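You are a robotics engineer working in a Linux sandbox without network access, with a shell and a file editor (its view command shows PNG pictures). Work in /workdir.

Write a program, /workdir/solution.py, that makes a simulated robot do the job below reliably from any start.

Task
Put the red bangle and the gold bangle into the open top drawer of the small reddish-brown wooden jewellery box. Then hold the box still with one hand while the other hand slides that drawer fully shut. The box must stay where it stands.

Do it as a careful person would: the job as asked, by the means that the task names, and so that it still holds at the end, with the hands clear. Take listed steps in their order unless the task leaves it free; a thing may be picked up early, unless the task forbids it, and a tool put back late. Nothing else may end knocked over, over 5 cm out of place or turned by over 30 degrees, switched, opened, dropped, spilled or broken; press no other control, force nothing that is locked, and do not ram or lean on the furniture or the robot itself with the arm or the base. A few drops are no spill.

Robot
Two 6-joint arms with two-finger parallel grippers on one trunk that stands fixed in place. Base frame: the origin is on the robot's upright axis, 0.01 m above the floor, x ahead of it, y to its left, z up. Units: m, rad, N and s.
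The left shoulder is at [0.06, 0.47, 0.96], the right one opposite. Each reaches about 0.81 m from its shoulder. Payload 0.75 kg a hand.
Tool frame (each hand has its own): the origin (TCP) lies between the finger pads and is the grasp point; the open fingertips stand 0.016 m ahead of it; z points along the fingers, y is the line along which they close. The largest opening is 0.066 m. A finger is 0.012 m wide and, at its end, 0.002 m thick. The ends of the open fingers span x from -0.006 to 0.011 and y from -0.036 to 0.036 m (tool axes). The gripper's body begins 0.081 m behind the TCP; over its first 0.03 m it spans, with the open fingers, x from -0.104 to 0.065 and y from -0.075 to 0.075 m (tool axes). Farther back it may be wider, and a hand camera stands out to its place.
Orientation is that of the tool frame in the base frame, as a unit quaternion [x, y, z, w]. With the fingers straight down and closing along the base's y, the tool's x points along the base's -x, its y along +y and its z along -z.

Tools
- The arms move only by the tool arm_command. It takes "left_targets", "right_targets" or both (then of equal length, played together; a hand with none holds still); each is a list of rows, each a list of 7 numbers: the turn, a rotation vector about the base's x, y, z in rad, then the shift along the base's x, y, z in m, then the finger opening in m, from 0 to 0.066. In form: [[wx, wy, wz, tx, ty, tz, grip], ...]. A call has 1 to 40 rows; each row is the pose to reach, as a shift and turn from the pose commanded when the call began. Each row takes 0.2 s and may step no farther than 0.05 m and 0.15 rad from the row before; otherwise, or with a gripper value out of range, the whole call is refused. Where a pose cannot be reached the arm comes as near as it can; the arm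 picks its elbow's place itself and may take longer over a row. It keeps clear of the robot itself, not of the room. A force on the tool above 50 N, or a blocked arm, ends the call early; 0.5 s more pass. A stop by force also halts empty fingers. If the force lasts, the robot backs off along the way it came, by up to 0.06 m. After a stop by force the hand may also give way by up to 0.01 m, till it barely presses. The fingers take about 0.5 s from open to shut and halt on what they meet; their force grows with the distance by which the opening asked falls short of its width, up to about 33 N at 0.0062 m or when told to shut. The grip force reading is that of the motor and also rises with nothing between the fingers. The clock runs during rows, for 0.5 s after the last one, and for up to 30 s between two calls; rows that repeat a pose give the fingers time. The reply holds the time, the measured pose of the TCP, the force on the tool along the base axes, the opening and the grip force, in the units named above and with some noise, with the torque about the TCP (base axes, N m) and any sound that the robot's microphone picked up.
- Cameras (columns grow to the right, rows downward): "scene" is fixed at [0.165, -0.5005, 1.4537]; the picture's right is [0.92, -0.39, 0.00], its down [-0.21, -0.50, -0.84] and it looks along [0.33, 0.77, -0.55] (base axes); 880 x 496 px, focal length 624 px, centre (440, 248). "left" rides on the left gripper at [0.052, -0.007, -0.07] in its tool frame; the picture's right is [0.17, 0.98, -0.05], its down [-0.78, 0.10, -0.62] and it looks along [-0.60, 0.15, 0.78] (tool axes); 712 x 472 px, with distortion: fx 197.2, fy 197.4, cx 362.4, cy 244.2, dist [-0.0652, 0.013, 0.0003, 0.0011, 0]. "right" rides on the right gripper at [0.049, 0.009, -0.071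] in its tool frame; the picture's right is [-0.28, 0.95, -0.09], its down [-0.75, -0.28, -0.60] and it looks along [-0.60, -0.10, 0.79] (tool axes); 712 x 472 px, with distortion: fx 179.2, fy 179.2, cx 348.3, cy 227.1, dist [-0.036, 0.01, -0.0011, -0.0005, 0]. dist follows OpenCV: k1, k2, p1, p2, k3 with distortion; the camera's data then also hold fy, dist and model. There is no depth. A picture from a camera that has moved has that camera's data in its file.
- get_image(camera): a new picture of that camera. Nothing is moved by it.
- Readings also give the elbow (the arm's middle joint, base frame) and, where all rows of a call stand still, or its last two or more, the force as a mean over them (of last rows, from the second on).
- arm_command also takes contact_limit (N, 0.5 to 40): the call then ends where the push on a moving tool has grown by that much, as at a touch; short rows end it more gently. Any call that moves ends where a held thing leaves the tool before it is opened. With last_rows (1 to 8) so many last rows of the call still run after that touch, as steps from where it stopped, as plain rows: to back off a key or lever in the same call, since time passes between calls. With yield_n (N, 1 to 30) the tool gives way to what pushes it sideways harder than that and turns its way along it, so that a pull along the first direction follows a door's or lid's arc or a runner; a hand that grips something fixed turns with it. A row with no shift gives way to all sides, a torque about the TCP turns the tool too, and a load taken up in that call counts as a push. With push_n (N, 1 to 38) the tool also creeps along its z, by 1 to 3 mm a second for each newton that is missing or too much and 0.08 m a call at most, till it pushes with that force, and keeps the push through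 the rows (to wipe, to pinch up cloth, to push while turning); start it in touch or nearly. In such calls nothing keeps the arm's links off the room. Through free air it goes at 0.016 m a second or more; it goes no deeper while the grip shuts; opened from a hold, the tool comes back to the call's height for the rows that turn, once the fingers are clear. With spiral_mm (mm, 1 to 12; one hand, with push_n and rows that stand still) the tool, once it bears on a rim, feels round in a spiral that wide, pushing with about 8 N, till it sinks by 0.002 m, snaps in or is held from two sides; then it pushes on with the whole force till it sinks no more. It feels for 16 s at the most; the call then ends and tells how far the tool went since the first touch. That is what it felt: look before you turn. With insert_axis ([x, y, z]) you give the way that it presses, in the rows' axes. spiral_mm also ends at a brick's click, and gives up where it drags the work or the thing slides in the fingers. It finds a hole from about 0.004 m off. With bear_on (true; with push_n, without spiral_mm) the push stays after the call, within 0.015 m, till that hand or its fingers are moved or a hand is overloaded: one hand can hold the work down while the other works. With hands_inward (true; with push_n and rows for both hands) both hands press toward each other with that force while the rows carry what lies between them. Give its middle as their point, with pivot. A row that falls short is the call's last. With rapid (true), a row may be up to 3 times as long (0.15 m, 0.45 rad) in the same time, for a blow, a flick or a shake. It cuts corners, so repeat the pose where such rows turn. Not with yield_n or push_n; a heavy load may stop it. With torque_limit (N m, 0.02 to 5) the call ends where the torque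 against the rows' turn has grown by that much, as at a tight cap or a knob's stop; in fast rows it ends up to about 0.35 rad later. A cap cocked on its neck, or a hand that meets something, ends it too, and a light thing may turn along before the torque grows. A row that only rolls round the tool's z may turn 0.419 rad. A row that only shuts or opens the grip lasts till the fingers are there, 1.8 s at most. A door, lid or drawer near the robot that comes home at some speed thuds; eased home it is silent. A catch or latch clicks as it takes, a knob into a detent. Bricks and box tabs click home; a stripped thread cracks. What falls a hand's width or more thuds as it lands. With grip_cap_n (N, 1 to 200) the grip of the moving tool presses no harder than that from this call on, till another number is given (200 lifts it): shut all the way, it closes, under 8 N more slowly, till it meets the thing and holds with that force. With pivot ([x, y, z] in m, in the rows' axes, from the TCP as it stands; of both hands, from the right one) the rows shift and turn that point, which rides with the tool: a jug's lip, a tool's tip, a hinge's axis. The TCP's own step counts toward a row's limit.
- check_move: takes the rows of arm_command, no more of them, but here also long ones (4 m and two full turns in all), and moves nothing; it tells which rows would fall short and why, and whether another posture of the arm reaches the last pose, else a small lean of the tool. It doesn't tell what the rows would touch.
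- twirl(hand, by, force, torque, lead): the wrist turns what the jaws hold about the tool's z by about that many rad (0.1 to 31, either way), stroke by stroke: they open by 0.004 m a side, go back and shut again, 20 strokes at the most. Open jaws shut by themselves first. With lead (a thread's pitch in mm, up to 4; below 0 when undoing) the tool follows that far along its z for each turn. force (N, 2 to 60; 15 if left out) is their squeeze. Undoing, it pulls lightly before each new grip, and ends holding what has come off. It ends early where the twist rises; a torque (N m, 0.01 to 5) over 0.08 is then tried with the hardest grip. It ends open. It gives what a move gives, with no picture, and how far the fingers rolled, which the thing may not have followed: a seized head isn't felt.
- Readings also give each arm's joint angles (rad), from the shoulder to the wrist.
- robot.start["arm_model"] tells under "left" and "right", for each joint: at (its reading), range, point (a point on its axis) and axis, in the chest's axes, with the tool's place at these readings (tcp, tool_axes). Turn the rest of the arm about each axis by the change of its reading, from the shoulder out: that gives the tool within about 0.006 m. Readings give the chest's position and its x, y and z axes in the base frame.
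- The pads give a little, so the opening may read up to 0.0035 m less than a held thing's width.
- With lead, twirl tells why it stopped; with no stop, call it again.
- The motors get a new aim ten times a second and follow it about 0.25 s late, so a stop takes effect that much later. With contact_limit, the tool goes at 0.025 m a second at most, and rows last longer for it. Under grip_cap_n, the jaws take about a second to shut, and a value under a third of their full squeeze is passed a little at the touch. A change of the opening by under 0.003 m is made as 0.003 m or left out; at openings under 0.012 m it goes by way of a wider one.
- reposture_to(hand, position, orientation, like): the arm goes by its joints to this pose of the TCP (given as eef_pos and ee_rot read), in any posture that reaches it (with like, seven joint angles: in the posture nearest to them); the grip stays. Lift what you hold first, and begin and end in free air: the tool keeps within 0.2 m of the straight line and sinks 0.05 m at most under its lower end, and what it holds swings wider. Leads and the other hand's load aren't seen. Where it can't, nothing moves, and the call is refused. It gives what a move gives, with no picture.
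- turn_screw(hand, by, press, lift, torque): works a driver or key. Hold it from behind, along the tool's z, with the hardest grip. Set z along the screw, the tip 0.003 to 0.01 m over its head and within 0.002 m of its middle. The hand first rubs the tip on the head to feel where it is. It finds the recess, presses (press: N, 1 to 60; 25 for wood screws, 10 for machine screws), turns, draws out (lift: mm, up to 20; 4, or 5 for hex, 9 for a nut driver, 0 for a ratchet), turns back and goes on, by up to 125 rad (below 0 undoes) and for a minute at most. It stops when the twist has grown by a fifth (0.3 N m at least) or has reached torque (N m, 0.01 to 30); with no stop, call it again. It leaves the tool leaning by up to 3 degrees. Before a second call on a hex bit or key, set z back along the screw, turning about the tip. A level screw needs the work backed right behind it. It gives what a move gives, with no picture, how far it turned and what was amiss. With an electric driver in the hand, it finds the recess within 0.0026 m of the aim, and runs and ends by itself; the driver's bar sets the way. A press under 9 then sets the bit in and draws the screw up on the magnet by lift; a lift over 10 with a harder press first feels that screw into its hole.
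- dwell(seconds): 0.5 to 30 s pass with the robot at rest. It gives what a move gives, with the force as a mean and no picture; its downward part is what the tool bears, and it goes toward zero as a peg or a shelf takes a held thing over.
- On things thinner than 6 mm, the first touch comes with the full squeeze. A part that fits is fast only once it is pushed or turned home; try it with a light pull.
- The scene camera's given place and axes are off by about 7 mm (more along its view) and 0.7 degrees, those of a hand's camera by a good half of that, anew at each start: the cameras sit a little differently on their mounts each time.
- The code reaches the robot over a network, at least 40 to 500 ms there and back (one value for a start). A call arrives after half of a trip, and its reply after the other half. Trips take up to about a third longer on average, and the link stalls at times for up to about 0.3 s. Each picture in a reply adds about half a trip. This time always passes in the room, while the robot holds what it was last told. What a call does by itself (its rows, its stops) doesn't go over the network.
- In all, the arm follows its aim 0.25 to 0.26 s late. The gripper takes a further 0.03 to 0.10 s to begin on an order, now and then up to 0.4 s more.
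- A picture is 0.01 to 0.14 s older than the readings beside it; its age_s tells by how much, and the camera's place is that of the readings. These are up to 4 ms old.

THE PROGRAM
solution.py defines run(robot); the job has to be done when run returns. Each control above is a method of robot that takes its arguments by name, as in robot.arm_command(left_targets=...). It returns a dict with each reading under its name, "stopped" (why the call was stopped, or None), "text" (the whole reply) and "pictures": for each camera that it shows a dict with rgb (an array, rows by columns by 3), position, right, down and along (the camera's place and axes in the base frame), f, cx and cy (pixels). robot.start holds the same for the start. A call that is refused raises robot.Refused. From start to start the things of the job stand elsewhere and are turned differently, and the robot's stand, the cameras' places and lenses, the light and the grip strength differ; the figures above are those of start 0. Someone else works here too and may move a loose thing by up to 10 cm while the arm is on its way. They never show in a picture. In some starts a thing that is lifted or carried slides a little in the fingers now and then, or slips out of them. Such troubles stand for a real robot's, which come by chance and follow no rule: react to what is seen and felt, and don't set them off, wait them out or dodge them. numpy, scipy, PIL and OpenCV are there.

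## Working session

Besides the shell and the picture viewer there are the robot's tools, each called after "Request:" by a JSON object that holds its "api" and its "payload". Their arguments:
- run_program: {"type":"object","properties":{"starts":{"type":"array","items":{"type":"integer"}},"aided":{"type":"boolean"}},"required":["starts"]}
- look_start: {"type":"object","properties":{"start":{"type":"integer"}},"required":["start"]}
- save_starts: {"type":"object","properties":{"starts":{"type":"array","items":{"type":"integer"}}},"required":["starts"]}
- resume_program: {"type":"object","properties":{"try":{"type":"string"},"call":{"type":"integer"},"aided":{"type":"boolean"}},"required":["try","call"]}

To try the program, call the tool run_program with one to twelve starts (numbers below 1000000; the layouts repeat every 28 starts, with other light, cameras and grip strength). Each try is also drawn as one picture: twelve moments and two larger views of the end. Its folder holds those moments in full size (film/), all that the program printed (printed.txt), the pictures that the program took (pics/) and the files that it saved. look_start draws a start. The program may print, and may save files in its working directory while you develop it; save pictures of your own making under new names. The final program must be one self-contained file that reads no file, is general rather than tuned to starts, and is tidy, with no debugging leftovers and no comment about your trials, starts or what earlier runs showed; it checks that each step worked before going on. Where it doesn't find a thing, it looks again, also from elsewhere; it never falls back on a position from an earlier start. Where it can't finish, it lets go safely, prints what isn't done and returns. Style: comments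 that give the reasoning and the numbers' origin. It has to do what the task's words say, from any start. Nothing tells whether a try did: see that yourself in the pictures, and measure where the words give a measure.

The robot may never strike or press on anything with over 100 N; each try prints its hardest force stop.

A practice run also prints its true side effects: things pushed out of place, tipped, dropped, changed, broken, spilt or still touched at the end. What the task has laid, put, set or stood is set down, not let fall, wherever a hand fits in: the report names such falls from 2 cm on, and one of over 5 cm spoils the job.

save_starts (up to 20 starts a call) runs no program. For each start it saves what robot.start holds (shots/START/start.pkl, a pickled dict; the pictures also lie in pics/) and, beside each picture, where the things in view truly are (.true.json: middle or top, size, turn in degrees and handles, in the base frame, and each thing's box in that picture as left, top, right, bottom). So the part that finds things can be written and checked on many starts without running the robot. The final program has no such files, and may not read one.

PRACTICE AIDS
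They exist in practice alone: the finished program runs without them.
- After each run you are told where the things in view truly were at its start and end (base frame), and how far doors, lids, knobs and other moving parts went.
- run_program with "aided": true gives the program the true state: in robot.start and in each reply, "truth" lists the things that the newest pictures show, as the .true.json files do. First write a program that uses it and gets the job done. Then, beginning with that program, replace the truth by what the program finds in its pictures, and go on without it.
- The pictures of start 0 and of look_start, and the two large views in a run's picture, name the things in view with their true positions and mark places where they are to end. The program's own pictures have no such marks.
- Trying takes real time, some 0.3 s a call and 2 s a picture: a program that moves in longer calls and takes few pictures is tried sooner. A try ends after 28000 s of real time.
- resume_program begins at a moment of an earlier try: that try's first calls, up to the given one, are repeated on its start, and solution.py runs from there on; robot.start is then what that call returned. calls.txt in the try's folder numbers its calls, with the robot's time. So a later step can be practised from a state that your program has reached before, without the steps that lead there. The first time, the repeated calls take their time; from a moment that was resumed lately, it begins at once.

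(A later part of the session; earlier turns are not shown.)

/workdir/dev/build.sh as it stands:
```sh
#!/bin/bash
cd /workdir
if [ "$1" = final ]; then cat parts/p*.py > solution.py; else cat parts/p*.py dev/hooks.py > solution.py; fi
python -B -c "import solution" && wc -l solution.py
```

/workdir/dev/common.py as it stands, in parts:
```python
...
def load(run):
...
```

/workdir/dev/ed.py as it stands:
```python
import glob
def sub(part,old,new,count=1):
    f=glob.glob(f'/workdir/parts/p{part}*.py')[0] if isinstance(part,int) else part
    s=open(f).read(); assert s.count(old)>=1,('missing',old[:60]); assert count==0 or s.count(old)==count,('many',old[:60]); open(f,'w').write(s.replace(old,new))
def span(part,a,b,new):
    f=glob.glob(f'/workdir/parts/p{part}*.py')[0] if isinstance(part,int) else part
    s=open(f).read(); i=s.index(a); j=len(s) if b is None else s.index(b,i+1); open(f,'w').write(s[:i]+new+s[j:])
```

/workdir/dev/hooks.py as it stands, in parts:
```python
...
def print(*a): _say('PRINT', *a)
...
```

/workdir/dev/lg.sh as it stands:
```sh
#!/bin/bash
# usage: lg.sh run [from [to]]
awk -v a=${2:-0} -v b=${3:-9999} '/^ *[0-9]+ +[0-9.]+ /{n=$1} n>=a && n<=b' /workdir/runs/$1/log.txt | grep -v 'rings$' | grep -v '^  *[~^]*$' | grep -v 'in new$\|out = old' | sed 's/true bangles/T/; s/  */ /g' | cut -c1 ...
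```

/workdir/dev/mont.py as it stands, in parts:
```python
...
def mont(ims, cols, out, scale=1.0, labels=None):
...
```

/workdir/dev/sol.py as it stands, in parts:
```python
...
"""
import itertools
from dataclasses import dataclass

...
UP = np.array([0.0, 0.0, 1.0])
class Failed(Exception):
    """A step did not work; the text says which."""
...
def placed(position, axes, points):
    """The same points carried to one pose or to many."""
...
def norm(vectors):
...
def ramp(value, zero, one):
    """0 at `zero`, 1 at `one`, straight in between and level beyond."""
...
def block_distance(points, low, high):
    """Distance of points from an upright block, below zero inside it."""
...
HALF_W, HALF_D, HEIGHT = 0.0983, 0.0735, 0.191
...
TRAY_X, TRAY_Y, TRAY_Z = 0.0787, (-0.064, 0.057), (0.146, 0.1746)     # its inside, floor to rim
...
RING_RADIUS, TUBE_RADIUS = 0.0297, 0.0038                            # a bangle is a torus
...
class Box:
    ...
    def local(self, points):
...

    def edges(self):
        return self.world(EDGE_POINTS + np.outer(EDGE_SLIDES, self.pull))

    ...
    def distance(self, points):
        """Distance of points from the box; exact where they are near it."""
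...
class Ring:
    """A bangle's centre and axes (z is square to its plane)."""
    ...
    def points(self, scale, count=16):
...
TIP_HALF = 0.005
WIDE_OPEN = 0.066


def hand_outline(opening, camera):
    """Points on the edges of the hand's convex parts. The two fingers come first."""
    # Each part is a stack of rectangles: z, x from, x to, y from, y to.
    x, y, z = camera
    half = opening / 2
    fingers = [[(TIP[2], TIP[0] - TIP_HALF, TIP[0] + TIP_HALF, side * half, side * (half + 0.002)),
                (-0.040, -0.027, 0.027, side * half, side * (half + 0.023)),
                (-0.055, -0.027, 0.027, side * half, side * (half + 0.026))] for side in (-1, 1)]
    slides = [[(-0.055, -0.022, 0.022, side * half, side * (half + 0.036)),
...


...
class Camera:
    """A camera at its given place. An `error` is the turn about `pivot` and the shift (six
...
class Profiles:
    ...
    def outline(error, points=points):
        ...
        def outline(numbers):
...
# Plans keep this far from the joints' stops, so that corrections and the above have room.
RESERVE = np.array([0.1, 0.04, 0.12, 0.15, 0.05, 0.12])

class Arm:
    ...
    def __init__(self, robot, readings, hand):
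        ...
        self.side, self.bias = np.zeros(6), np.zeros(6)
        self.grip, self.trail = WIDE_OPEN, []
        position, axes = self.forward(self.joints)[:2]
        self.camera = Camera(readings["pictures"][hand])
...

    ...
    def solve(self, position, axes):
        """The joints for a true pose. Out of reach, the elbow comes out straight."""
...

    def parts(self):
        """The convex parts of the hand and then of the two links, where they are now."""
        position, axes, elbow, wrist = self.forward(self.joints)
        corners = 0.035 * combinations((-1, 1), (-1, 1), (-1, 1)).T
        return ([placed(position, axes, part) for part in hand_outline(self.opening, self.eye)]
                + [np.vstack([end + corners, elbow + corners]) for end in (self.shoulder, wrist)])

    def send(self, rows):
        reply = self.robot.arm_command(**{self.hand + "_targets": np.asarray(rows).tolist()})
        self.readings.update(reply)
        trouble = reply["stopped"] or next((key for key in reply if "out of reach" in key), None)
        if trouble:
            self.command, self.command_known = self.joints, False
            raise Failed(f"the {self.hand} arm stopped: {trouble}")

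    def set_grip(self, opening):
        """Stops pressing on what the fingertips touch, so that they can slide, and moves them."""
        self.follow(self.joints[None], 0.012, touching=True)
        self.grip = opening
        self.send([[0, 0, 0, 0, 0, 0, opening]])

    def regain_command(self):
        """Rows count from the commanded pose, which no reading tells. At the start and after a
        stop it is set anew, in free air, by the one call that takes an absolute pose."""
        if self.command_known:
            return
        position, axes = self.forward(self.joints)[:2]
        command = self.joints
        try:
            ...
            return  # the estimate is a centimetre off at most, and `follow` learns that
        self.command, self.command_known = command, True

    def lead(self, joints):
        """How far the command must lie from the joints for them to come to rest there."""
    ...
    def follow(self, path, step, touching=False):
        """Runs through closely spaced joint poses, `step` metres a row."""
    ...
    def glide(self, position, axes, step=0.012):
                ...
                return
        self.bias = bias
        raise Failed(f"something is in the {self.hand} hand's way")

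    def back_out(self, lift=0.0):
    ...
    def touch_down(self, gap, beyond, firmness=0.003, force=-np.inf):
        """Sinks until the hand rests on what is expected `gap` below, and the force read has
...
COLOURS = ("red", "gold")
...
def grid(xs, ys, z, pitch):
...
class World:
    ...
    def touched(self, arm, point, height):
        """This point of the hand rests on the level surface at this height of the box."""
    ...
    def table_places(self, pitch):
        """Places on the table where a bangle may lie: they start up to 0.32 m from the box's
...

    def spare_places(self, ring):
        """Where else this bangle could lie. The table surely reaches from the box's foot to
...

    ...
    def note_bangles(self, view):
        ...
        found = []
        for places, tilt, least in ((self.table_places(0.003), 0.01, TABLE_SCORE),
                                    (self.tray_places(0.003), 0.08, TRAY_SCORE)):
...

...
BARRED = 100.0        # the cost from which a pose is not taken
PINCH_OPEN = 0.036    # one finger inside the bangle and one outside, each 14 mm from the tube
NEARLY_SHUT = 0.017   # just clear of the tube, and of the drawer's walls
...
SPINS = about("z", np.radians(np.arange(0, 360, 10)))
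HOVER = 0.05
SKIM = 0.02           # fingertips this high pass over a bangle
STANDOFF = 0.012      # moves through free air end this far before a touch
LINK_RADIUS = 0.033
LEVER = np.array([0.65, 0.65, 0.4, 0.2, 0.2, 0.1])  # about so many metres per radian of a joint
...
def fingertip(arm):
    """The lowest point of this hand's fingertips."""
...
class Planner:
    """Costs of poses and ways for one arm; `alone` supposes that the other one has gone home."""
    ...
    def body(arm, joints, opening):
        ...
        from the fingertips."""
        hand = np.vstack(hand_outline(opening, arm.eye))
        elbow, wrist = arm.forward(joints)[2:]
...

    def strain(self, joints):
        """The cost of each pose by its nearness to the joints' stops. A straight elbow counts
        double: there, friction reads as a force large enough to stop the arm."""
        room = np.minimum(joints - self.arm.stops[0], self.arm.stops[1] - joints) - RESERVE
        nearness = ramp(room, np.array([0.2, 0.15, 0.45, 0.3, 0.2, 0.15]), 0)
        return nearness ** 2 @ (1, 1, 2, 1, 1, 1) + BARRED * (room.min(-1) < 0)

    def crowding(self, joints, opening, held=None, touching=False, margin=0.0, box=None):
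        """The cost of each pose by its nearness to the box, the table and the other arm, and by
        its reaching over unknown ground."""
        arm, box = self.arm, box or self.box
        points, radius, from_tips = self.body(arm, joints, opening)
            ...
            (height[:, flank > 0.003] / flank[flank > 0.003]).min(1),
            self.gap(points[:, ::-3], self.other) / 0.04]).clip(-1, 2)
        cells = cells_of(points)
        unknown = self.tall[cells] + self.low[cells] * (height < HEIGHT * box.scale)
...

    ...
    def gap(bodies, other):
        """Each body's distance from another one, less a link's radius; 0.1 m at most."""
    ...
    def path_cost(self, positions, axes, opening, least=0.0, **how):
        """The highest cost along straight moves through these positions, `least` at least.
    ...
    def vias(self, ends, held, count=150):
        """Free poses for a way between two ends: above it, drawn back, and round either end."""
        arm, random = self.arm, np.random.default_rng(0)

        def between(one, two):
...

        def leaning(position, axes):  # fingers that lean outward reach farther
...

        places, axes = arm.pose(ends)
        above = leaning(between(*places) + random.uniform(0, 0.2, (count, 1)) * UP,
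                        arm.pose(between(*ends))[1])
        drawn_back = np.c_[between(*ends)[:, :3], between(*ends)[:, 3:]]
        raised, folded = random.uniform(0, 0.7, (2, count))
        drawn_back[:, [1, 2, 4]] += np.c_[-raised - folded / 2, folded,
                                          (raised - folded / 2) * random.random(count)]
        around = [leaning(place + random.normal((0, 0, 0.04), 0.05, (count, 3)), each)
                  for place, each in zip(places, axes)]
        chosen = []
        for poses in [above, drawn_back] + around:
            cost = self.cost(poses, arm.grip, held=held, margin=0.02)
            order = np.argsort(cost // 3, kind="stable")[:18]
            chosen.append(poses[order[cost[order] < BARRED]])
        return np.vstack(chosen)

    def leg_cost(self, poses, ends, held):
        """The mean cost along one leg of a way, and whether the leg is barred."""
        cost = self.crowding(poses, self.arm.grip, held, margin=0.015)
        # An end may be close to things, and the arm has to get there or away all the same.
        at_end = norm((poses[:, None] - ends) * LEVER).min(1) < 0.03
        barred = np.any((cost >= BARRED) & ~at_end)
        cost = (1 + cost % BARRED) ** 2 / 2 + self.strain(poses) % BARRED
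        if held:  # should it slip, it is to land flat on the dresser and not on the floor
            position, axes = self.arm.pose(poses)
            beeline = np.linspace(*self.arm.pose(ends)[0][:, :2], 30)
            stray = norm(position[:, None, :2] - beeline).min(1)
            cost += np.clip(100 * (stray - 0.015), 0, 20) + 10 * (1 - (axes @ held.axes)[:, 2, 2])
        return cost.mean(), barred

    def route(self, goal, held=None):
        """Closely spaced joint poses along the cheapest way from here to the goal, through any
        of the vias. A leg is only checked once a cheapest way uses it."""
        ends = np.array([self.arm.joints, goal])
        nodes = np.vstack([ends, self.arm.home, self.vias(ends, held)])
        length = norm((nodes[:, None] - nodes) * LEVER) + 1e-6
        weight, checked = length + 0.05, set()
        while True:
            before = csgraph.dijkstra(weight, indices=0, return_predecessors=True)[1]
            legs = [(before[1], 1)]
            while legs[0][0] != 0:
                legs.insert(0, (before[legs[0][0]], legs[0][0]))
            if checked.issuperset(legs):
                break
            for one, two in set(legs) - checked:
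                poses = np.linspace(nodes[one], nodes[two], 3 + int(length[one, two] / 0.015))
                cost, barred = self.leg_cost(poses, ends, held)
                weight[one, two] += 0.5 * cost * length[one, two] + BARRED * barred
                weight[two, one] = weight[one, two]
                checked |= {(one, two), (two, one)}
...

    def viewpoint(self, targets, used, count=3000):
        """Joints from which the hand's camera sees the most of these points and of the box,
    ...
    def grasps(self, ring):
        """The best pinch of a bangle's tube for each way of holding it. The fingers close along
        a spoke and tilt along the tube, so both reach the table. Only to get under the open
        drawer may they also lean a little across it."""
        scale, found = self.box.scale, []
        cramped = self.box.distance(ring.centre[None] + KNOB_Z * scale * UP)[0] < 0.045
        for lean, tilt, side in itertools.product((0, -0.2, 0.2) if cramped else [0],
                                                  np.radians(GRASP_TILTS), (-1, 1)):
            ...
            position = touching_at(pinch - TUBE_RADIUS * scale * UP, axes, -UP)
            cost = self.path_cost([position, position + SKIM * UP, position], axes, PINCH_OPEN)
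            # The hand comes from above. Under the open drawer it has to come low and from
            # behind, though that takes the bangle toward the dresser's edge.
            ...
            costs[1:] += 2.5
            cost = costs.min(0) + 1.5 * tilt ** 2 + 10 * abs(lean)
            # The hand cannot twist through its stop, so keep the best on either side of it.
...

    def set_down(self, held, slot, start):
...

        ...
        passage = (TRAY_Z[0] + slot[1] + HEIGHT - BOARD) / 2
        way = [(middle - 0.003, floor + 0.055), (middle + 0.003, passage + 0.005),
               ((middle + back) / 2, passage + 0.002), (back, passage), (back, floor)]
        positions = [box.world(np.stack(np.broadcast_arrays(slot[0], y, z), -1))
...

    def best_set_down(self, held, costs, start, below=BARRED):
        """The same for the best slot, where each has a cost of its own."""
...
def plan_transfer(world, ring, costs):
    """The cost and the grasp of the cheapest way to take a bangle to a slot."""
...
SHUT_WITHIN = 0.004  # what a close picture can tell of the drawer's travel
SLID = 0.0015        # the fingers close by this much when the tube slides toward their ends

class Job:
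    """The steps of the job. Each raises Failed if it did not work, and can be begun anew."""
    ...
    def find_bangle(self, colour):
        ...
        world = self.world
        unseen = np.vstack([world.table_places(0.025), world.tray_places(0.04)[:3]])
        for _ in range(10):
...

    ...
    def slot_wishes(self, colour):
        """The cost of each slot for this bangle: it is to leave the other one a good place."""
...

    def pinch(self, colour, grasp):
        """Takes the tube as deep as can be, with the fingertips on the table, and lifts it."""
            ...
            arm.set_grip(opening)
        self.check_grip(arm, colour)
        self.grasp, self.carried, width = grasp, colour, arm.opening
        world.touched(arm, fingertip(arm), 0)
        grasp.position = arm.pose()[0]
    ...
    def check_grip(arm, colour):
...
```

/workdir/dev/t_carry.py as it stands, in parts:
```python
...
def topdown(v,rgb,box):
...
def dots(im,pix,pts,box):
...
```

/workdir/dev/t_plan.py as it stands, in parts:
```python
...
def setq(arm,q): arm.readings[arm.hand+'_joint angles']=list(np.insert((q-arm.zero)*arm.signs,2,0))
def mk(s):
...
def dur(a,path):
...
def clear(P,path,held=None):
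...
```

```bash
cd /workdir/dev && python - <<'E'
from ed import *
# stand
sub(2,"""WIDE_OPEN = 0.066
""","""WIDE_OPEN = 0.066
STAND = (-0.3, -0.6, 0.0), (0.18, 0.6, 0.835)  # the board that carries both arms, from pictures
""")
sub(7,"""            self.gap(points[:, ::-3], self.other) / 0.04]).clip(-1, 2)
""","""            block_distance(points, *STAND).min(1) / 0.04,
            self.gap(points[:, ::-3], self.other) / 0.04]).clip(-1, 2)
""")
sub(7,'''"""The cost of each pose by its nearness to the box, the table and the other arm, and by
        its reaching over unknown ground."""''','''"""The cost of each pose by its nearness to the box, the table, the robot's stand and the
        other arm, and by its reaching over unknown ground."""''')
# blocked poses, twist reserve
span(7,"    def strain(self, joints):","    def crowding(",'''    def strain(self, joints):
        """The cost of each pose by its nearness to the joints' stops, and to poses at which the
        arm has been held up. A straight elbow counts double: there, friction reads as a force
        large enough to stop the arm."""
        room = np.minimum(joints - self.arm.stops[0], self.arm.stops[1] - joints) - RESERVE
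        nearness = ramp(room, np.array([0.2, 0.15, 0.45, 0.3, 0.2, 0.15]), 0)
        cost = nearness ** 2 @ (1, 1, 2, 1, 1, 5) + BARRED * (room.min(-1) < 0)
        return cost + sum(5 * ramp(norm((joints - pose) * LEVER), 0.1, 0.03)
                          for pose in self.arm.held_up_at)

''')
sub(5,"RESERVE = np.array([0.1, 0.04, 0.12, 0.15, 0.05, 0.12])","RESERVE = np.array([0.1, 0.04, 0.12, 0.15, 0.05, 0.04])")
sub(5,"""        self.grip, self.trail = WIDE_OPEN, []
""","""        self.grip, self.trail, self.held_up_at = WIDE_OPEN, [], []
""")
span(5,"    def send(self, rows):","    def regain_command(",'''    def send(self, rows):
        held = self.holds_tube
        reply = self.robot.arm_command(**{self.hand + "_targets": np.asarray(rows).tolist()})
        self.readings.update(reply)
        trouble = reply["stopped"] or next((key for key in reply if "out of reach" in key), None)
        if trouble:
            self.command, self.command_known = self.joints + self.lead(self.joints), False
            if held and not self.holds_tube:
                raise Failed(f"the bangle slipped out of the {self.hand} hand")
            self.held_up_at.append(self.joints)
            raise Failed(f"the {self.hand} arm stopped: {trouble}")

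    def set_grip(self, opening, press=0.0):
        """Eases off what the fingertips touch, so that they can slide, and moves them. The
        command stays `press` metres too low."""
        position, axes = self.pose()
        self.follow(self.solve(position - press * UP, axes)[None], 0.012, touching=True)
        self.grip = opening
        self.send([[0, 0, 0, 0, 0, 0, opening]])

''')
sub(5,"""        self.command, self.command_known = command, True
""","""        self.command, self.command_known, self.bias = command, True, np.zeros(6)
""")
sub(5,"""        self.bias = bias
        raise""","""        self.bias = bias
        self.held_up_at.append(self.joints)
        raise""")
# pinch
span(8,"    def pinch(self, colour, grasp):","        self.check_grip(arm, colour)\n        self.grasp",'''    def close_on_table(self, arm, opening, press=0.0):
        height = fingertip(arm)[2] - self.world.box.table
        went = arm.touch_down(max(height, 0), 0.015)
        if went is None or went < height - 0.012:
            raise Failed("the fingertips did not meet the table")
        arm.set_grip(opening, press)

    def pinch(self, colour, grasp):
        """Takes the tube as deep as can be, with the fingertips on the table, and lifts it."""
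        world, arm = self.world, grasp.arm
        for press in (0.003, 0.006, 0.009):
            self.close_on_table(arm, NEARLY_SHUT)
            self.close_on_table(arm, 0, press)
            if not arm.holds_tube or arm.opening > 2 * TUBE_RADIUS * world.box.scale - PADS_GIVE:
                break
''')
sub(8,"""SLID = 0.0015 ""","""PADS_GIVE = 0.003    # fingers that close farther on the tube have it only by their very ends
SLID = 0.0015 """)
sub(7,"+ 10 * abs(lean)","+ 40 * abs(lean)")
sub(7,"""Only to get under the open
        drawer may they also lean a little across it.""","""Only as a last way under the open
        drawer may they lean a little across it, which makes the grip shallow.""")
# low entry
sub(7,"""HOVER = 0.05
""","""HOVER = 0.05
ENTRY = 0.046         # above the drawer's floor: 15 mm over its rim, and no long fall from there
""")
sub(7,"""        way = [(middle - 0.003, floor + 0.055), (middle + 0.003, passage + 0.005),
""","""        entry = floor - slot[1] + ENTRY / box.scale
        way = [(middle - 0.004, entry), (middle + 0.003, passage + 0.005),
""")
sub(7,"""        above = leaning(between(*places) + random.uniform(0, 0.2, (count, 1)) * UP,
                        arm.pose(between(*ends))[1])
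""","""        above = leaning(between(*places) + random.uniform(0, 0.2, (count, 1)) * UP,
                        arm.pose(between(*ends))[1])
        level = between(*places) + random.normal(0, 0.03, (count, 3))
        level[:, 2] = places[:, 2].max() + 0.003
        level = arm.solve(level, arm.pose(between(ends.mean(0), ends[1]))[1])
""")
sub(7,"[above, drawn_back] + around","[above, level, drawn_back] + around")
sub(7,'"""Free poses for a way between two ends: above it, drawn back, and round either end."""','''"""Free poses for a way between two ends: above it, level with the higher end, drawn
        back, and round either end."""''')
span(7,"        if held:  # should it slip","        return cost.mean(), barred",'''        if held:  # should it slip, it is to fall little, land flat and stay on the dresser
            position, axes = self.arm.pose(poses)
            centre = position + axes @ held.centre
            beeline = np.linspace(*placed(*self.arm.pose(ends), held.centre[None])[:, 0], 30)
            stray = norm((centre[:, None] - beeline)[..., :2]).min(1)
            cost += (20 * ramp(stray, 0.015, 0.2) + 10 * (1 - (axes @ held.axes)[:, 2, 2])
                     + 15 * ramp(centre[:, 2] - beeline[:, 2].max(), 0.004, 0.05))
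''')
E
cat > t_route.py <<'E'
from t_plan import *
from t_carry import topdown,dots
ims=[];lab=[]
for s in map(int,sys.argv[1].split(',')):
    w=mk(s); J=Job.__new__(Job); J.world=w; p=w.robot.start['pictures']['scene']; im,pix=topdown(Camera(p),p['rgb'],w.box); line=str(s)
    for c in COLOURS:
        wish=J.slot_wishes(c); cost,g=plan_transfer(w,w.bangles[c],wish)
        if g is None: continue
        a=g.arm; q=a.solve(g.position+g.way_out,g.axes); setq(a,q); a.grip=0; P=Planner(w,a); p=P.best_set_down(g.held,wish,q); t0=time.time()
        path=P.route(a.solve(p[1][0],p[2]),g.held); t0=time.time()-t0; ctr=placed(*a.pose(path),g.held.centre[None])[:,0]; dots(im,pix,ctr[::8],w.box)
        ring=P.box.distance(placed(*a.pose(path[::5]),g.held.points(P.box.scale))).min()-.004
        line+=' | %s g%.1f p%.1f %.1fs over %.0f hand %.0f ring %.0f cpu %.1f'%(a.hand[0],g.cost,p[0],dur(a,path),1e3*(ctr[:,2].max()-ctr[-1,2]),clear(P,path),ring*1e3,t0)
        setq(a,a.home); w.bangles[c]=Ring(w.box.world((w.box.local(ctr[-1])[0],-.08,.15)))
    print(line,flush=True); ims.append(cv2.resize(im,None,fx=.8,fy=.8)); lab.append(s)
mont(ims,4,'/workdir/dev/m1.png',1,lab)
E
OMP_NUM_THREADS=1 python t_route.py 0,3,10,14,18,23,24,25
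```

```text
0 | l g1.8 p13.2 3.3s over 13 hand 19 ring 15 cpu 9.9 | r g2.4 p7.0 2.7s over 3 hand 20 ring 14 cpu 1.9
3 | r g0.8 p13.8 2.7s over 3 hand 21 ring 15 cpu 1.4 | r g9.5 p3.4 3.0s over 3 hand 16 ring 4 cpu 7.1
10 | r g1.6 p2.8 3.4s over 28 hand 30 ring 10 cpu 10.4 | r g0.7 p1.0 2.8s over 3 hand 19 ring 12 cpu 3.5
14 | l g0.8 p14.0 2.7s over 7 hand 29 ring 12 cpu 5.4 | r g2.0 p8.2 2.3s over 3 hand 19 ring 8 cpu 3.0
18 | l g1.4 p15.1 2.9s over 4 hand 25 ring 16 cpu 1.5 | r g2.3 p1.2 2.4s over 5 hand 14 ring 15 cpu 3.8
23 | r g1.2 p9.6 3.0s over 3 hand 21 ring 13 cpu 1.9 | r g1.3 p4.1 3.8s over 3 hand 11 ring 14 cpu 9.9
24 | r g1.2 p3.1 3.3s over 22 hand 10 ring 6 cpu 7.4 | r g1.2 p0.9 2.3s over 3 hand 13 ring 12 cpu 1.2
25 | l g1.5 p6.3 3.4s over 12 hand 21 ring 9 cpu 9.5 | r g1.2 p1.0 2.6s over 3 hand 17 ring 15 cpu 1.6
```

View /workdir/dev/m1.png

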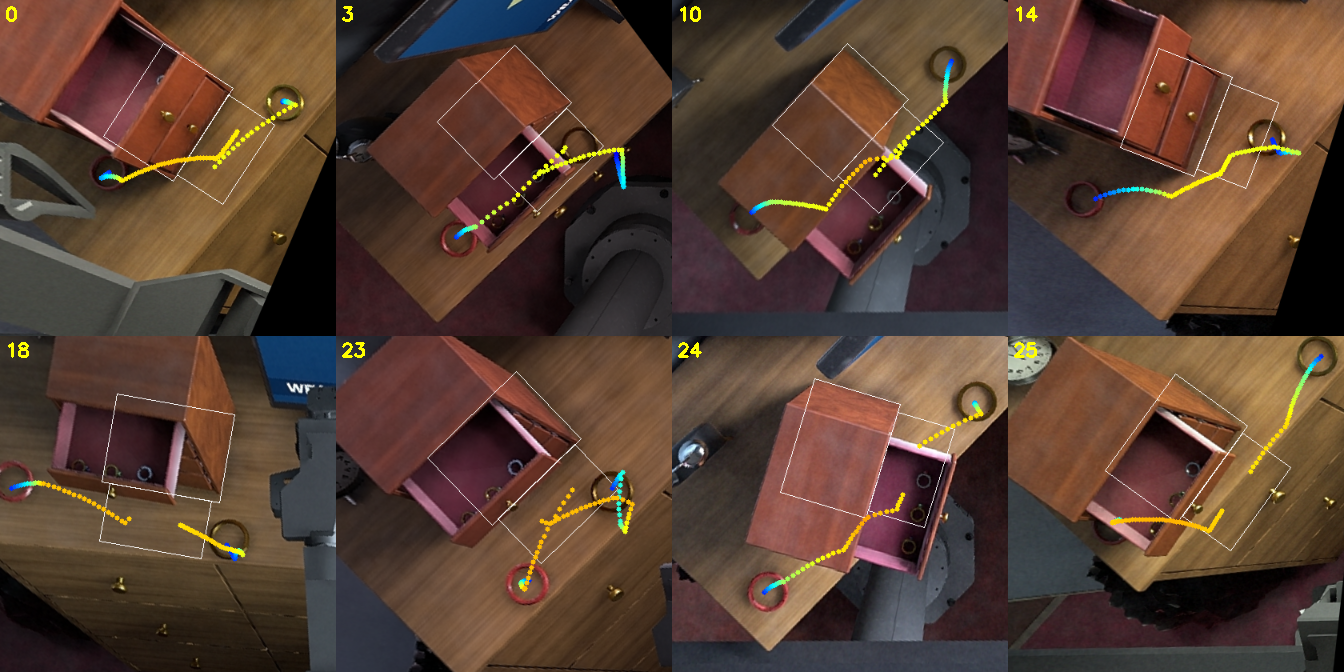

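```bash
cd /workdir/dev && OMP_NUM_THREADS=1 python -m cProfile -s tottime t_route.py 10 | head -24 | cut -c1-130
```

```text
10 | r g1.6 p2.8 3.4s over 28 hand 30 ring 10 cpu 14.1 | r g0.7 p1.0 2.8s over 3 hand 19 ring 12 cpu 4.9
         13928144 function calls (13909152 primitive calls) in 27.591 seconds

   Ordered by: internal time

   ncalls  tottime  percall  cumtime  percall filename:lineno(function)
   545123    3.142    0.000    4.723    0.000 function_base.py:26(linspace)
     4799    2.858    0.001    6.967    0.001 sol.py:220(distance)
    81557    2.483    0.000    4.241    0.000 sol.py:86(block_distance)
   326228    1.758    0.000    1.758    0.000 sol.py:88(<genexpr>)
     4801    1.491    0.000    6.833    0.001 sol.py:247(hand_outline)
     4785    1.314    0.000   22.455    0.005 sol.py:1191(crowding)
   190670    0.973    0.000    0.973    0.000 {method 'reduce' of 'numpy.ufunc' objects}
   156304    0.934    0.000    0.934    0.000 sol.py:34(turn)
    12751    0.638    0.000    0.672    0.000 sol.py:53(placed)
     4833    0.608    0.000    0.904    0.000 sol.py:875(cells_of)
     4805    0.592    0.000    0.592    0.000 sol.py:193(local)
    21454    0.523    0.000    2.318    0.000 sol.py:677(forward)
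     4785    0.395    0.000    0.586    0.000 _kdtree.py:353(__init__)
    63345    0.387    0.000    0.388    0.000 {built-in method builtins.sorted}
   169035    0.371    0.000    0.371    0.000 {built-in method numpy.array}
        2    0.326    0.163   18.978    9.489 sol.py:1293(route)
   549530    0.280    0.000    0.280    0.000 {built-in method numpy.arange}
     3702    0.260    0.000   17.117    0.005 sol.py:1277(leg_cost)
```

```bash
cd /workdir/dev && python - <<'E'
from ed import *
sub(1,"import itertools\n","import functools\nimport itertools\n")
sub(2,"def hand_outline(opening, camera):","@functools.lru_cache\ndef hand_outline(opening, camera):")
sub(5,"hand_outline(self.opening, self.eye)","self.outline(self.opening)")
sub(5,"""    def parts(self):
""","""    def outline(self, opening):
        return hand_outline(opening, tuple(self.eye))

    def parts(self):
""")
sub(7,"hand_outline(opening, arm.eye)","arm.outline(opening)")
span(7,"        chosen = []\n        for poses in [above","    def viewpoint(",'''        chosen = []
        for poses in [above, level, drawn_back] + around:
            poses = poses[self.strain(poses) < BARRED]
            if len(poses):
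                cost, barred = self.passing_cost(poses, ends, held)
                order = np.argsort(cost // 6, kind="stable")[:18]
                chosen += list(poses[order[~barred[order]]])
        return chosen

    def passing_cost(self, poses, ends, held):
        """The cost of each pose on a way between two ends, and whether it is barred."""
        cost = self.crowding(poses, self.arm.grip, held, margin=0.015)
        # An end may be close to things, and the arm has to get there or away all the same.
        barred = (cost >= BARRED) & (norm((poses[:, None] - ends) * LEVER).min(1) > 0.03)
        cost = (1 + cost % BARRED) ** 3 / 4 + self.strain(poses) % BARRED
        if held:  # should it slip, it is to fall little, land flat and stay on the dresser
            position, axes = self.arm.pose(poses)
            centre = position + axes @ held.centre
            beeline = np.linspace(*placed(*self.arm.pose(ends), held.centre[None])[:, 0], 30)
            stray = norm((centre[:, None] - beeline)[..., :2]).min(1)
            cost += (20 * ramp(stray, 0.015, 0.2) + 10 * (1 - (axes @ held.axes)[:, 2, 2])
                     + 10 * ramp(centre[:, 2] - beeline[:, 2].max(), 0.004, 0.05))
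        return cost, barred

    def route(self, goal, held=None):
        """Closely spaced joint poses along the cheapest way from here to the goal, through any
        of the vias. A leg is judged by its ends until a cheapest way uses it."""
        ends = np.array([self.arm.joints, goal])
        nodes = np.array([*ends, self.arm.home, *self.vias(ends, held)])
        length = norm((nodes[:, None] - nodes) * LEVER) + 1e-6
        guess = np.r_[0, 0, self.passing_cost(nodes[2:], ends, held)[0].clip(0, 20)]
        cost, barred, checked = (guess[:, None] + guess) / 2, np.zeros(length.shape), set()
        while True:
            weight = 0.05 + length * (1 + cost / 2) + 1e6 * barred
            before = csgraph.dijkstra(weight, indices=0, return_predecessors=True)[1]
            legs = [(before[1], 1)]
            while legs[0][0] != 0:
                legs.insert(0, (before[legs[0][0]], legs[0][0]))
            if checked.issuperset(legs):
                break
            for one, two in set(legs) - checked:
                poses = np.linspace(nodes[one], nodes[two], 3 + int(length[one, two] / 0.012))
                costs, bars = self.passing_cost(poses, ends, held)
                for leg in ((one, two), (two, one)):
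                    cost[leg], barred[leg] = costs[1:-1].mean(), bars.any()
                    checked.add(leg)
        if any(barred[leg] for leg in legs):
            raise Failed(f"the {self.arm.hand} arm has no free way")
        return np.vstack([np.linspace(nodes[one], nodes[two], 2 + int(length[one, two] / 0.002))
                          for one, two in legs])

''')
E
OMP_NUM_THREADS=1 python t_route.py 0,3,10,14,18,23,24,25
```

```text
0 | l g1.8 p13.2 3.7s over 12 hand 14 ring 11 cpu 1.6 | r g2.4 p7.0 2.7s over 3 hand 19 ring 14 cpu 0.8
3 | r g0.8 p13.8 2.7s over 3 hand 21 ring 15 cpu 0.4 | r g9.5 p3.4 2.9s over 2 hand 16 ring 13 cpu 1.8
10 | r g1.6 p2.8 3.4s over 21 hand 22 ring 15 cpu 2.4 | r g0.7 p1.0 2.8s over 4 hand 20 ring 15 cpu 0.6
14 | l g0.8 p14.0 3.3s over 11 hand 20 ring 15 cpu 0.8 | r g2.0 p8.2 2.2s over 3 hand 19 ring 14 cpu 1.8
18 | l g1.4 p15.1 3.0s over 3 hand 29 ring 17 cpu 0.4 | r g2.3 p1.2 2.6s over 9 hand 19 ring 15 cpu 1.6
23 | r g1.2 p9.6 3.0s over 3 hand 21 ring 14 cpu 0.8 | r g1.3 p4.1 3.6s over 12 hand 20 ring 15 cpu 6.0
24 | r g1.2 p3.1 3.6s over 22 hand 16 ring 15 cpu 1.7 | r g1.2 p0.9 2.3s over 9 hand 18 ring 14 cpu 0.4
25 | l g1.5 p6.3 3.0s over 28 hand 21 ring 14 cpu 2.5 | r g1.2 p1.0 2.9s over 3 hand 17 ring 15 cpu 0.3
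```

View /workdir/dev/m1.png

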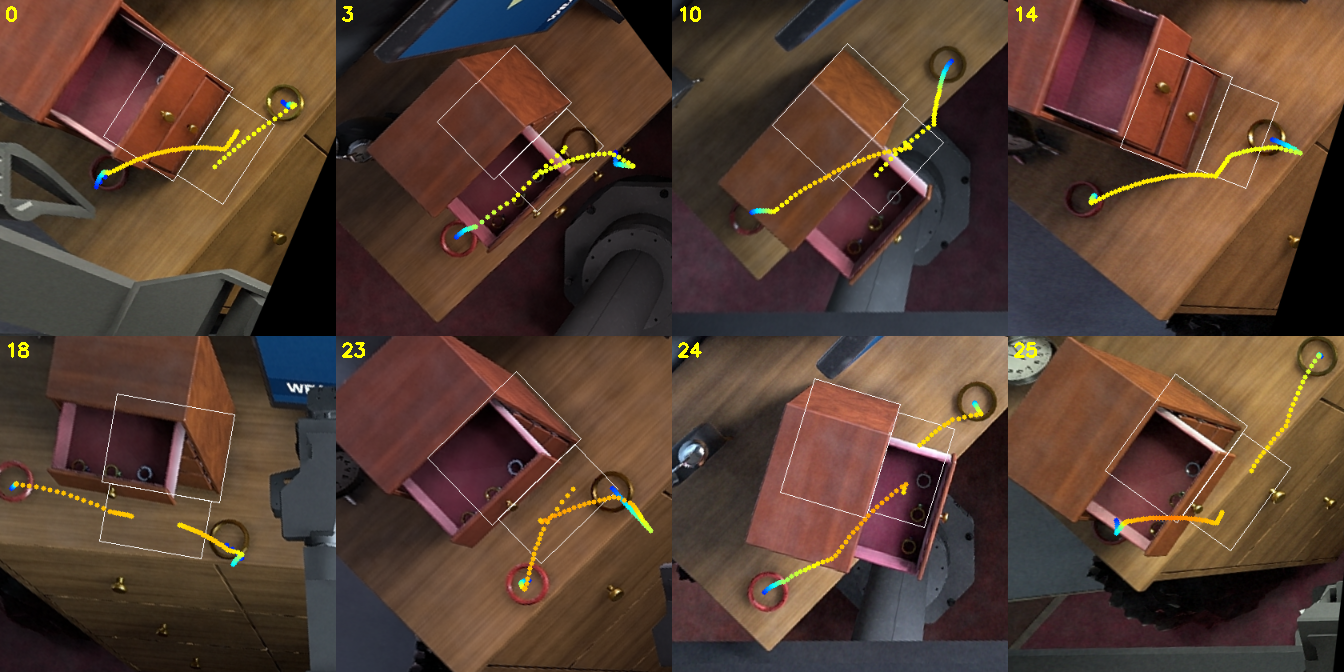

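```bash
cd /workdir/dev && cat > t_moved.py <<'E'
from common import *
for run in sorted(sum([glob.glob('/workdir/runs/'+a) for a in sys.argv[1:]],[])):
    L=pickle.load(open(run+'/log.pkl','rb')); T0=L[0][3].get('truth') or []; seen=set()
    z0=min([t['centre'][2] for t in T0 if t['name']=='bangle']+[9]); dirty=False
    for n,kind,k,r in L:
        if r.get('stopped') : dirty=True
        for t in r.get('truth') or []:
            if t['name'] in('alarm clock','jewelry chest','television') or t['name']=='bangle' and abs(t['centre'][2]-z0)<.003:
                d=min([norm(np.array(t['centre'])-u['centre']) for u in T0 if u['name']==t['name']]+[9])
                if .015<d<9 and t['name'] not in seen: seen.add(t['name']); print(os.path.basename(run),n,t['name'],'%.0f'%(d*1e3),'after stop'*dirty)
E
python t_moved.py '00[5-9]_*' '01*'
```

```text
Traceback (most recent call last):
  File "/workdir/dev/t_moved.py", line 3, in <module>
    L=pickle.load(open(run+'/log.pkl','rb')); T0=L[0][3].get('truth') or []; seen=set()
                                                 ~~~~^^^
IndexError: tuple index out of range
```

```bash
cd /workdir/dev && python t_moved.py '00[7-9]_*' '01*'
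```

```text
007_start2 33 bangle 95 after stop
008_start1 86 jewelry chest 29 
008_start2 65 bangle 21 
012_start16 66 bangle 17 
012_start18 68 bangle 106 
012_start23 122 jewelry chest 16 
013_start1 73 bangle 16 
013_start14 30 bangle 15 
013_start24 67 bangle 17 
014_start29 83 bangle 19 
014_start54 97 bangle 16 after stop
```

```bash
cd /workdir && W=200 dev/lg.sh 012_start18 38 70 | grep -v 'fingers\|feel\|glide\|rings\|back' | sed 's/boxerr.*T /T /'; W=200 dev/lg.sh 007_start2 14 34 | grep -v 'fingers\|feel\|glide\|rings\|back' | sed 's/boxerr.*T /T /'; W=220 dev/lg.sh 014_start29 62 84 | grep -v 'fingers\|back' | sed 's/boxerr.*cam/cam/'
```

```text
 38 74.3 travel left [1 0 0] q [-1.30 -0.21 1.45 0.01 1.89 -0.01] bias [-1 4 -4 4 3 -2] open 0.0
 39 74.3 view scene ok 0.77 207 T [-242 -114 5]t0 [125 -145 5]t0
 39 74.3 plan red left cost 0.3 up [-0.45 0.00 -0.89] out [0 0 50]
 40 87.5 travel left [1 2 1] q [-0.68 0.82 1.00 0.41 1.11 -1.23] bias [-3 4 -3 5 0 -3] open 0.036
 41 87.5 view left NO 0.00 0 T [-242 -114 5]t0 [125 -145 5]t0
 43 88.9 view left NO 0.00 0 T [-242 -114 5]t0 [125 -145 5]t0
 44 90.2 == pinch red
 53 97.5 grip left 0.017 0.017 0.0
 57 100.9 grip left 0 0.0077 23.2
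 57 100.9 touched gap -5.1
 58 100.9 view left NO 0.00 0 T [-232 -112 8]t3 [125 -145 6]t0
 58 100.9 held [6.1 -32.2 12.3] -> [4.4 -37.5 10.6] tilt 0 at [-240 -112 6] score 0.86/0.77 open 0.0077
 59 103.5 == put_on_table
 60 105.9 travel left [-1 1 -0] q [-0.67 1.00 0.69 0.06 1.01 -0.22] bias [-1 6 -8 2 1 -3] open 0.0074
 60 105.9 lay tilt 27 tip 0 [-154 -91 7]
 14 28.5 view right ok 0.64 183 T [-112 -101 8]t0 [156 -154 8]t0
 14 28.5 == pick red
 15 35.2 travel right [-0 -0 -1] q [1.13 1.19 0.71 -0.58 1.24 -1.43] bias [-3 -1 5 1 -5 -4] open 0.036
 16 35.2 view right NO 0.51 27 T [-112 -101 8]t0 [156 -154 8]t0 [-40 -17 27]t0
 18 36.7 view right ok 0.50 29 T [-113 -102 8]t0 [155 -154 8]t0 [-41 -18 27]t0
 24 42.1 touched gap 9.1
 25 43.1 grip right 0 0.0064 28.5
 26 45.4 == put_in red
 27 45.4 view right NO 0.49 29 T [-118 -96 56]t1 [157 -156 5]t0 [-39 -16 25]t0
 27 45.4 held [-0.0 -29.1 12.8] -> [1.8 -30.1 18.1] tilt 11 at [-116 -93 51] score 0.80/1.12 open 0.0062
 27 45.4 PRINT the right arm has no free way
 27 45.4 == recover
 28 47.7 == pick red
 29 50.5 !! arm_command stopped in row 10 (right hand): the force on the tool passed its limit at 50 N (the readings are from after the stop); the commanded pose is now the measured one {'stops so far
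 29 50.5 PRINT the right arm stopped: stopped in row 10 (right hand): the force on the tool passed its limit at 50 N (the readings are from after the stop); the commanded pose is now the measured one
 29 50.5 == recover
 30 51.9 !! arm_command None {'stops so far': '1, the hardest at 50 N'}
 31 52.9 !! arm_command None {'stops so far': '1, the hardest at 50 N'}
 31 52.9 == pick red
 32 53.7 !! reposture_to stopped (right hand): the held thing left the tool; the commanded pose is now the measured one {'heard': 'thud', 'stops so far': '1, the hardest at 50 N', 'stopped (right hand
 33 59.3 !! arm_command None {'stops so far': '1, the hardest at 50 N'}
 33 59.3 travel right [5 1 25] q [1.04 0.28 1.78 -0.51 0.67 1.88] bias [-8 -0 30 -23 -30 17] open 0.0
 34 59.3 view right ok 0.58 170 T [-159 -15 6]t0 [156 -156 6]t0
 65 133.9 feel right exp 14.1 went 9.5 2.8/0.0/5 5.8/0.0/5 8.7/0.0/6 10.0/1.0/7 9.5/3.7/8 
 67 136.2 grip right 0.017 0.017 0.0
 69 138.1 feel right exp 5.2 went 0.7 [-0 -0 -0][-25 -11 3]-0.1/2.4/7 0.7/3.8/9 
 71 140.4 grip right 0 0.0074 33.3
 71 140.4 touched gap 4.8
 72 140.4 view right NO 0.44 21 cam [1.1 -1.3 -7.6 2.1 0.5 4.9] T [-36 -76 152]t0 [198 -199 6]t2
 72 140.4 held [6.0 -32.6 13.0] -> [5.9 -34.8 14.5] tilt 2 at [207 -201 3] score 0.80/-0.49 open 0.0074
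 73 143.4 == put_on_table
 75 157.2 travel right [-1 -2 -0] q [1.06 1.16 0.48 -0.15 0.76 0.39] bias [2 7 -13 -1 1 4] open 0.0074
 75 157.2 lay tilt 45 tip 2 [-128 -89 2]
 76 159.0 glide right [1 1 2] F [4 4 4]
 81 163.8 feel right exp 21.8 went 17.7 7.0/0.0/3 12.8/0.0/2 12.5/2.5/4 15.6/1.6/4 17.7/1.8/5 
 83 166.0 grip right 0.017 0.0173 0.0
```

```bash
cd /workdir/dev && python - <<'E'
from ed import *
sub(2,"""    def edges(self):
        return self.world(EDGE""","""    def level_under(self, point):
        \"\"\"The unscaled height of what a thing lying here rests on: the table or the box's top.\"\"\"
        return HEIGHT * (self.local(point)[2] > TRAY_Z[1])

    def edges(self):
        return self.world(EDGE""")
sub(6,"""    def spare_places(self, ring):""","""    def open_places(self, pitch):
        \"\"\"The same, and the box's top, where one may land that slips from the fingers.\"\"\"
        top = grid((-HALF_W, HALF_W), (-HALF_D, HALF_D), HEIGHT + TUBE_RADIUS, pitch)
        return np.vstack([self.table_places(pitch), self.box.world(top)])

    def spare_places(self, ring):""")
sub(6,"((self.table_places(0.003), 0.01","((self.open_places(0.003), 0.01")
sub(8,"np.vstack([world.table_places(0.025),","np.vstack([world.open_places(0.025),")
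sub(7,"""        for lean, tilt, side in itertools""","""        on_top = self.box.level_under(ring.centre) > 0
        for lean, tilt, side in itertools""")
sub(7,"""            cost = self.path_cost([position, position + SKIM * UP, position], axes, PINCH_OPEN)
""","""            cost = self.path_cost([position, position + SKIM * UP, position], axes, PINCH_OPEN,
                                  touching=on_top)
""")
sub(8,"""    def close_on_table(self, arm, opening, press=0.0):
        height = fingertip(arm)[2] - self.world.box.table
""","""    def sink_and_close(self, arm, level, opening, press=0.0):
        height = (fingertip(arm) - self.world.box.world(level * UP))[2]
""")
sub(8,"""        for press in (0.003, 0.006, 0.009):
            self.close_on_table(arm, NEARLY_SHUT)
            self.close_on_table(arm, 0, press)
""","""        level = world.box.level_under(grasp.position)
        for press in (0.003, 0.006, 0.009):
            self.sink_and_close(arm, level, NEARLY_SHUT)
            self.sink_and_close(arm, level, 0, press)
""")
sub(8,"world.touched(arm, fingertip(arm), 0)","world.touched(arm, fingertip(arm), level)")
E
./build.sh; (OMP_NUM_THREADS=1 python t_plan.py 0 14 > /tmp/a.txt &) ; sleep 3; OMP_NUM_THREADS=1 python t_plan.py 14 28 > /tmp/b.txt; sleep 15; cat /tmp/a.txt /tmp/b.txt | cut -c1-190
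```

```text
1968 solution.py
 0 | l 39,157 g1.8 t-28 p13.2 t-38 4s/21 4s/11 | r -39,150 g2.4 t45 p7.0 t45 6s/27 3s/14 | hold l [ 0.    -0.035] t30 push -0.05 t-80 9s
 1 | l -39,157 g0.7 t27 p25.9 t40 3s/44 3s/14 | relay r[-160.  -90.] 4s/16 l -39,165 g0.8 t27 p8.6 t40 3s/39 3s/15 | hold l [-0.08  -0.035] t30 push -0.033 t80 24s
 2 | r -39,150 g5.9 t-28s p3.6 t-28 4s/55 3s/15 | r 39,150 g1.0 t-28 p1.0 t-28 6s/20 2s/15 | hold l [-0.025 -0.035] t30 push 0.033 t-65 6s
 3 | r 39,150 g0.8 t-28 p13.8 t-28 5s/40 3s/15 | r -39,150 g9.5 t-44s p3.4 t-44 5s/24 3s/13 | hold l [-0.025 -0.035] t30 push 0.033 t-65 8s
 4 | l -39,153 g0.9 t-28 p6.0 t-34 4s/33 3s/15 | r 39,150 g1.7 t-37 p2.7 t-37 4s/32 3s/15 | hold l [-0.08  -0.035] t42 push -0.033 t80 10s
 5 | r -39,150 g0.6 t-28 p2.8 t-28 5s/73 3s/15 | r 39,150 g0.8 t-28 p1.1 t-28 6s/31 2s/16 | hold l [-0.08  -0.035] t42 push -0.033 t65 4s
 6 | r 39,150 g0.9 t27 p4.1 t27 4s/100 4s/14 | r -39,150 g1.5 t27 p1.4 t27 6s/24 3s/14 | hold l [-0.025 -0.035] t42 push 0.033 t80 9s
 7 | r 39,153 g0.7 t-28 p5.8 t-33 5s/48 4s/17 | r -39,153 g1.5 t-28 p1.3 t-34 6s/34 2s/16 | hold l [ 0.    -0.035] t42 push -0.05 t-65 8s
 8 | r -39,150 g1.2 t-37 p6.6 t-37 5s/30 2s/15 | r 39,150 g1.1 t37 p3.1 t37 6s/31 3s/14 | hold l [-0.025 -0.035] t42 push 0.033 t-65 6s
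 9 | l -39,153 g0.5 t27 p5.5 t33 3s/52 2s/16 | r 39,150 g1.2 t-37 p1.9 t-37 5s/26 2s/14 | hold l [-0.025 -0.035] t30 push 0.033 t-65 5s
10 | r 39,150 g1.6 t-28 p2.8 t-28 5s/40 3s/15 | r -39,150 g0.7 t-16 p1.0 t-16 6s/40 3s/15 | hold l [-0.025 -0.035] t42 push 0.033 t-65 11s
11 | r -39,150 g0.1 t-16 p3.0 t-16 4s/86 4s/14 | r 39,150 g0.2 t-16 p1.3 t-16 6s/36 2s/15 | hold r [ 0.    -0.035] t0 push -0.065 t80 12s
12 | r 39,150 g2.8 t-37 p3.6 t-37 6s/25 4s/12 | r -39,150 g1.0 t-28 p0.8 t-28 6s/36 3s/13 | hold l [ 0.    -0.035] t42 push 0.05 t65 11s
13 | r 39,150 g0.6 t-28 p11.3 t-28 5s/55 3s/16 | r -39,153 g8.8 t-28s p1.8 t-35 6s/31 2s/16 | hold l [-0.025 -0.035] t42 push 0.033 t-65 6s
14 | l -39,157 g0.8 t27 p14.0 t39 4s/38 3s/15 | r -39,161 g2.0 t-37 p8.2 t-44 7s/19 2s/14 | hold l [-0.08  -0.035] t30 push -0.033 t-65 7s
15 | l -39,157 g1.3 t-28 p7.4 t-40 4s/22 3s/18 | r 39,150 g1.2 t-28 p0.9 t-28 6s/19 2s/16 | hold l [-0.025 -0.035] t42 push 0.033 t-65 6s
16 | l -39,157 g0.8 t-28 p8.2 t-42 5s/35 3s/15 | r 39,150 g0.5 t16 p1.7 t16 4s/36 3s/13 | hold r [ 0.    -0.035] t42 push -0.05 t-80 9s
17 | l -39,150 g0.7 t27 p5.0 t27 4s/37 2s/13 | r 39,157 g0.8 t-28 p2.9 t-38 4s/30 4s/13 | hold r [ 0.025 -0.035] t42 push -0.033 t50 10s
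18 | l -39,165 g1.4 t45 p15.1 t58 4s/35 3s/17 | r 39,150 g2.3 t-37 p1.2 t-37 4s/22 3s/15 | hold r [ 0.    -0.035] t42 push -0.033 t65 11s
19 | r -39,150 g0.5 t-16 p3.8 t-16 4s/36 3s/14 | r 39,150 g0.5 t-16 p1.5 t-16 6s/37 2s/15 | hold l [-0.09  -0.065] t70 push 0.033 t-50 11s
20 | l -39,157 g0.5 t-28 p12.1 t-40 4s/118 3s/15 | r 39,150 g2.0 t45 p6.5 t45 4s/26 3s/13 | hold l [-0.025 -0.035] t42 push 0.033 t50 10s
21 | r -39,150 g3.0 t-28 p3.7 t-28 4s/19 4s/13 | r 39,150 g1.2 t-16 p1.5 t-16 5s/21 3s/15 | hold l [-0.09  -0.065] t78 push -0.033 t-65 12s
22 | l -39,157 g1.1 t37 p17.5 t37 4s/34 2s/16 | r -39,165 g1.3 t-37 p10.0 t-51 7s/45 3s/15 | hold l [-0.08  -0.035] t42 push -0.033 t65 8s
23 | r 39,153 g1.2 t-37 p9.6 t-44 5s/38 3s/14 | r -39,153 g1.3 t-37 p4.1 t-44 6s/29 4s/15 | hold l [-0.025 -0.055] t42 push 0.033 t65 12s
24 | r -39,150 g1.2 t-37 p3.1 t-37 5s/63 4s/15 | r 39,150 g1.2 t-37 p0.9 t-37 7s/30 2s/14 | hold l [-0.08  -0.035] t42 push -0.033 t-65 6s
25 | l -39,153 g1.5 t27 p6.3 t34 3s/31 3s/14 | r 39,150 g1.2 t-37 p1.0 t-37 7s/35 3s/15 | hold l [ 0.    -0.035] t42 push 0.05 t-65 9s
26 | l -39,157 g0.1 t-16 p9.2 t-28 4s/75 3s/14 | r 39,150 g4.3 t-37 p1.7 t-37 5s/20 3s/13 | hold l [-0.025 -0.035] t30 push 0.033 t-65 9s
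27 | l -39,157 g0.5 t-28 p4.7 t-40 4s/57 3s/16 | r 39,150 g0.7 t27 p1.2 t27 5s/37 3s/14 | hold l [-0.025 -0.055] t42 push 0.033 t-80 9s
```

```bash
cd /workdir && dev/build.sh && grep -c "open_places\|held_up_at\|STAND" solution.py
```

```text
1968 solution.py
13
```

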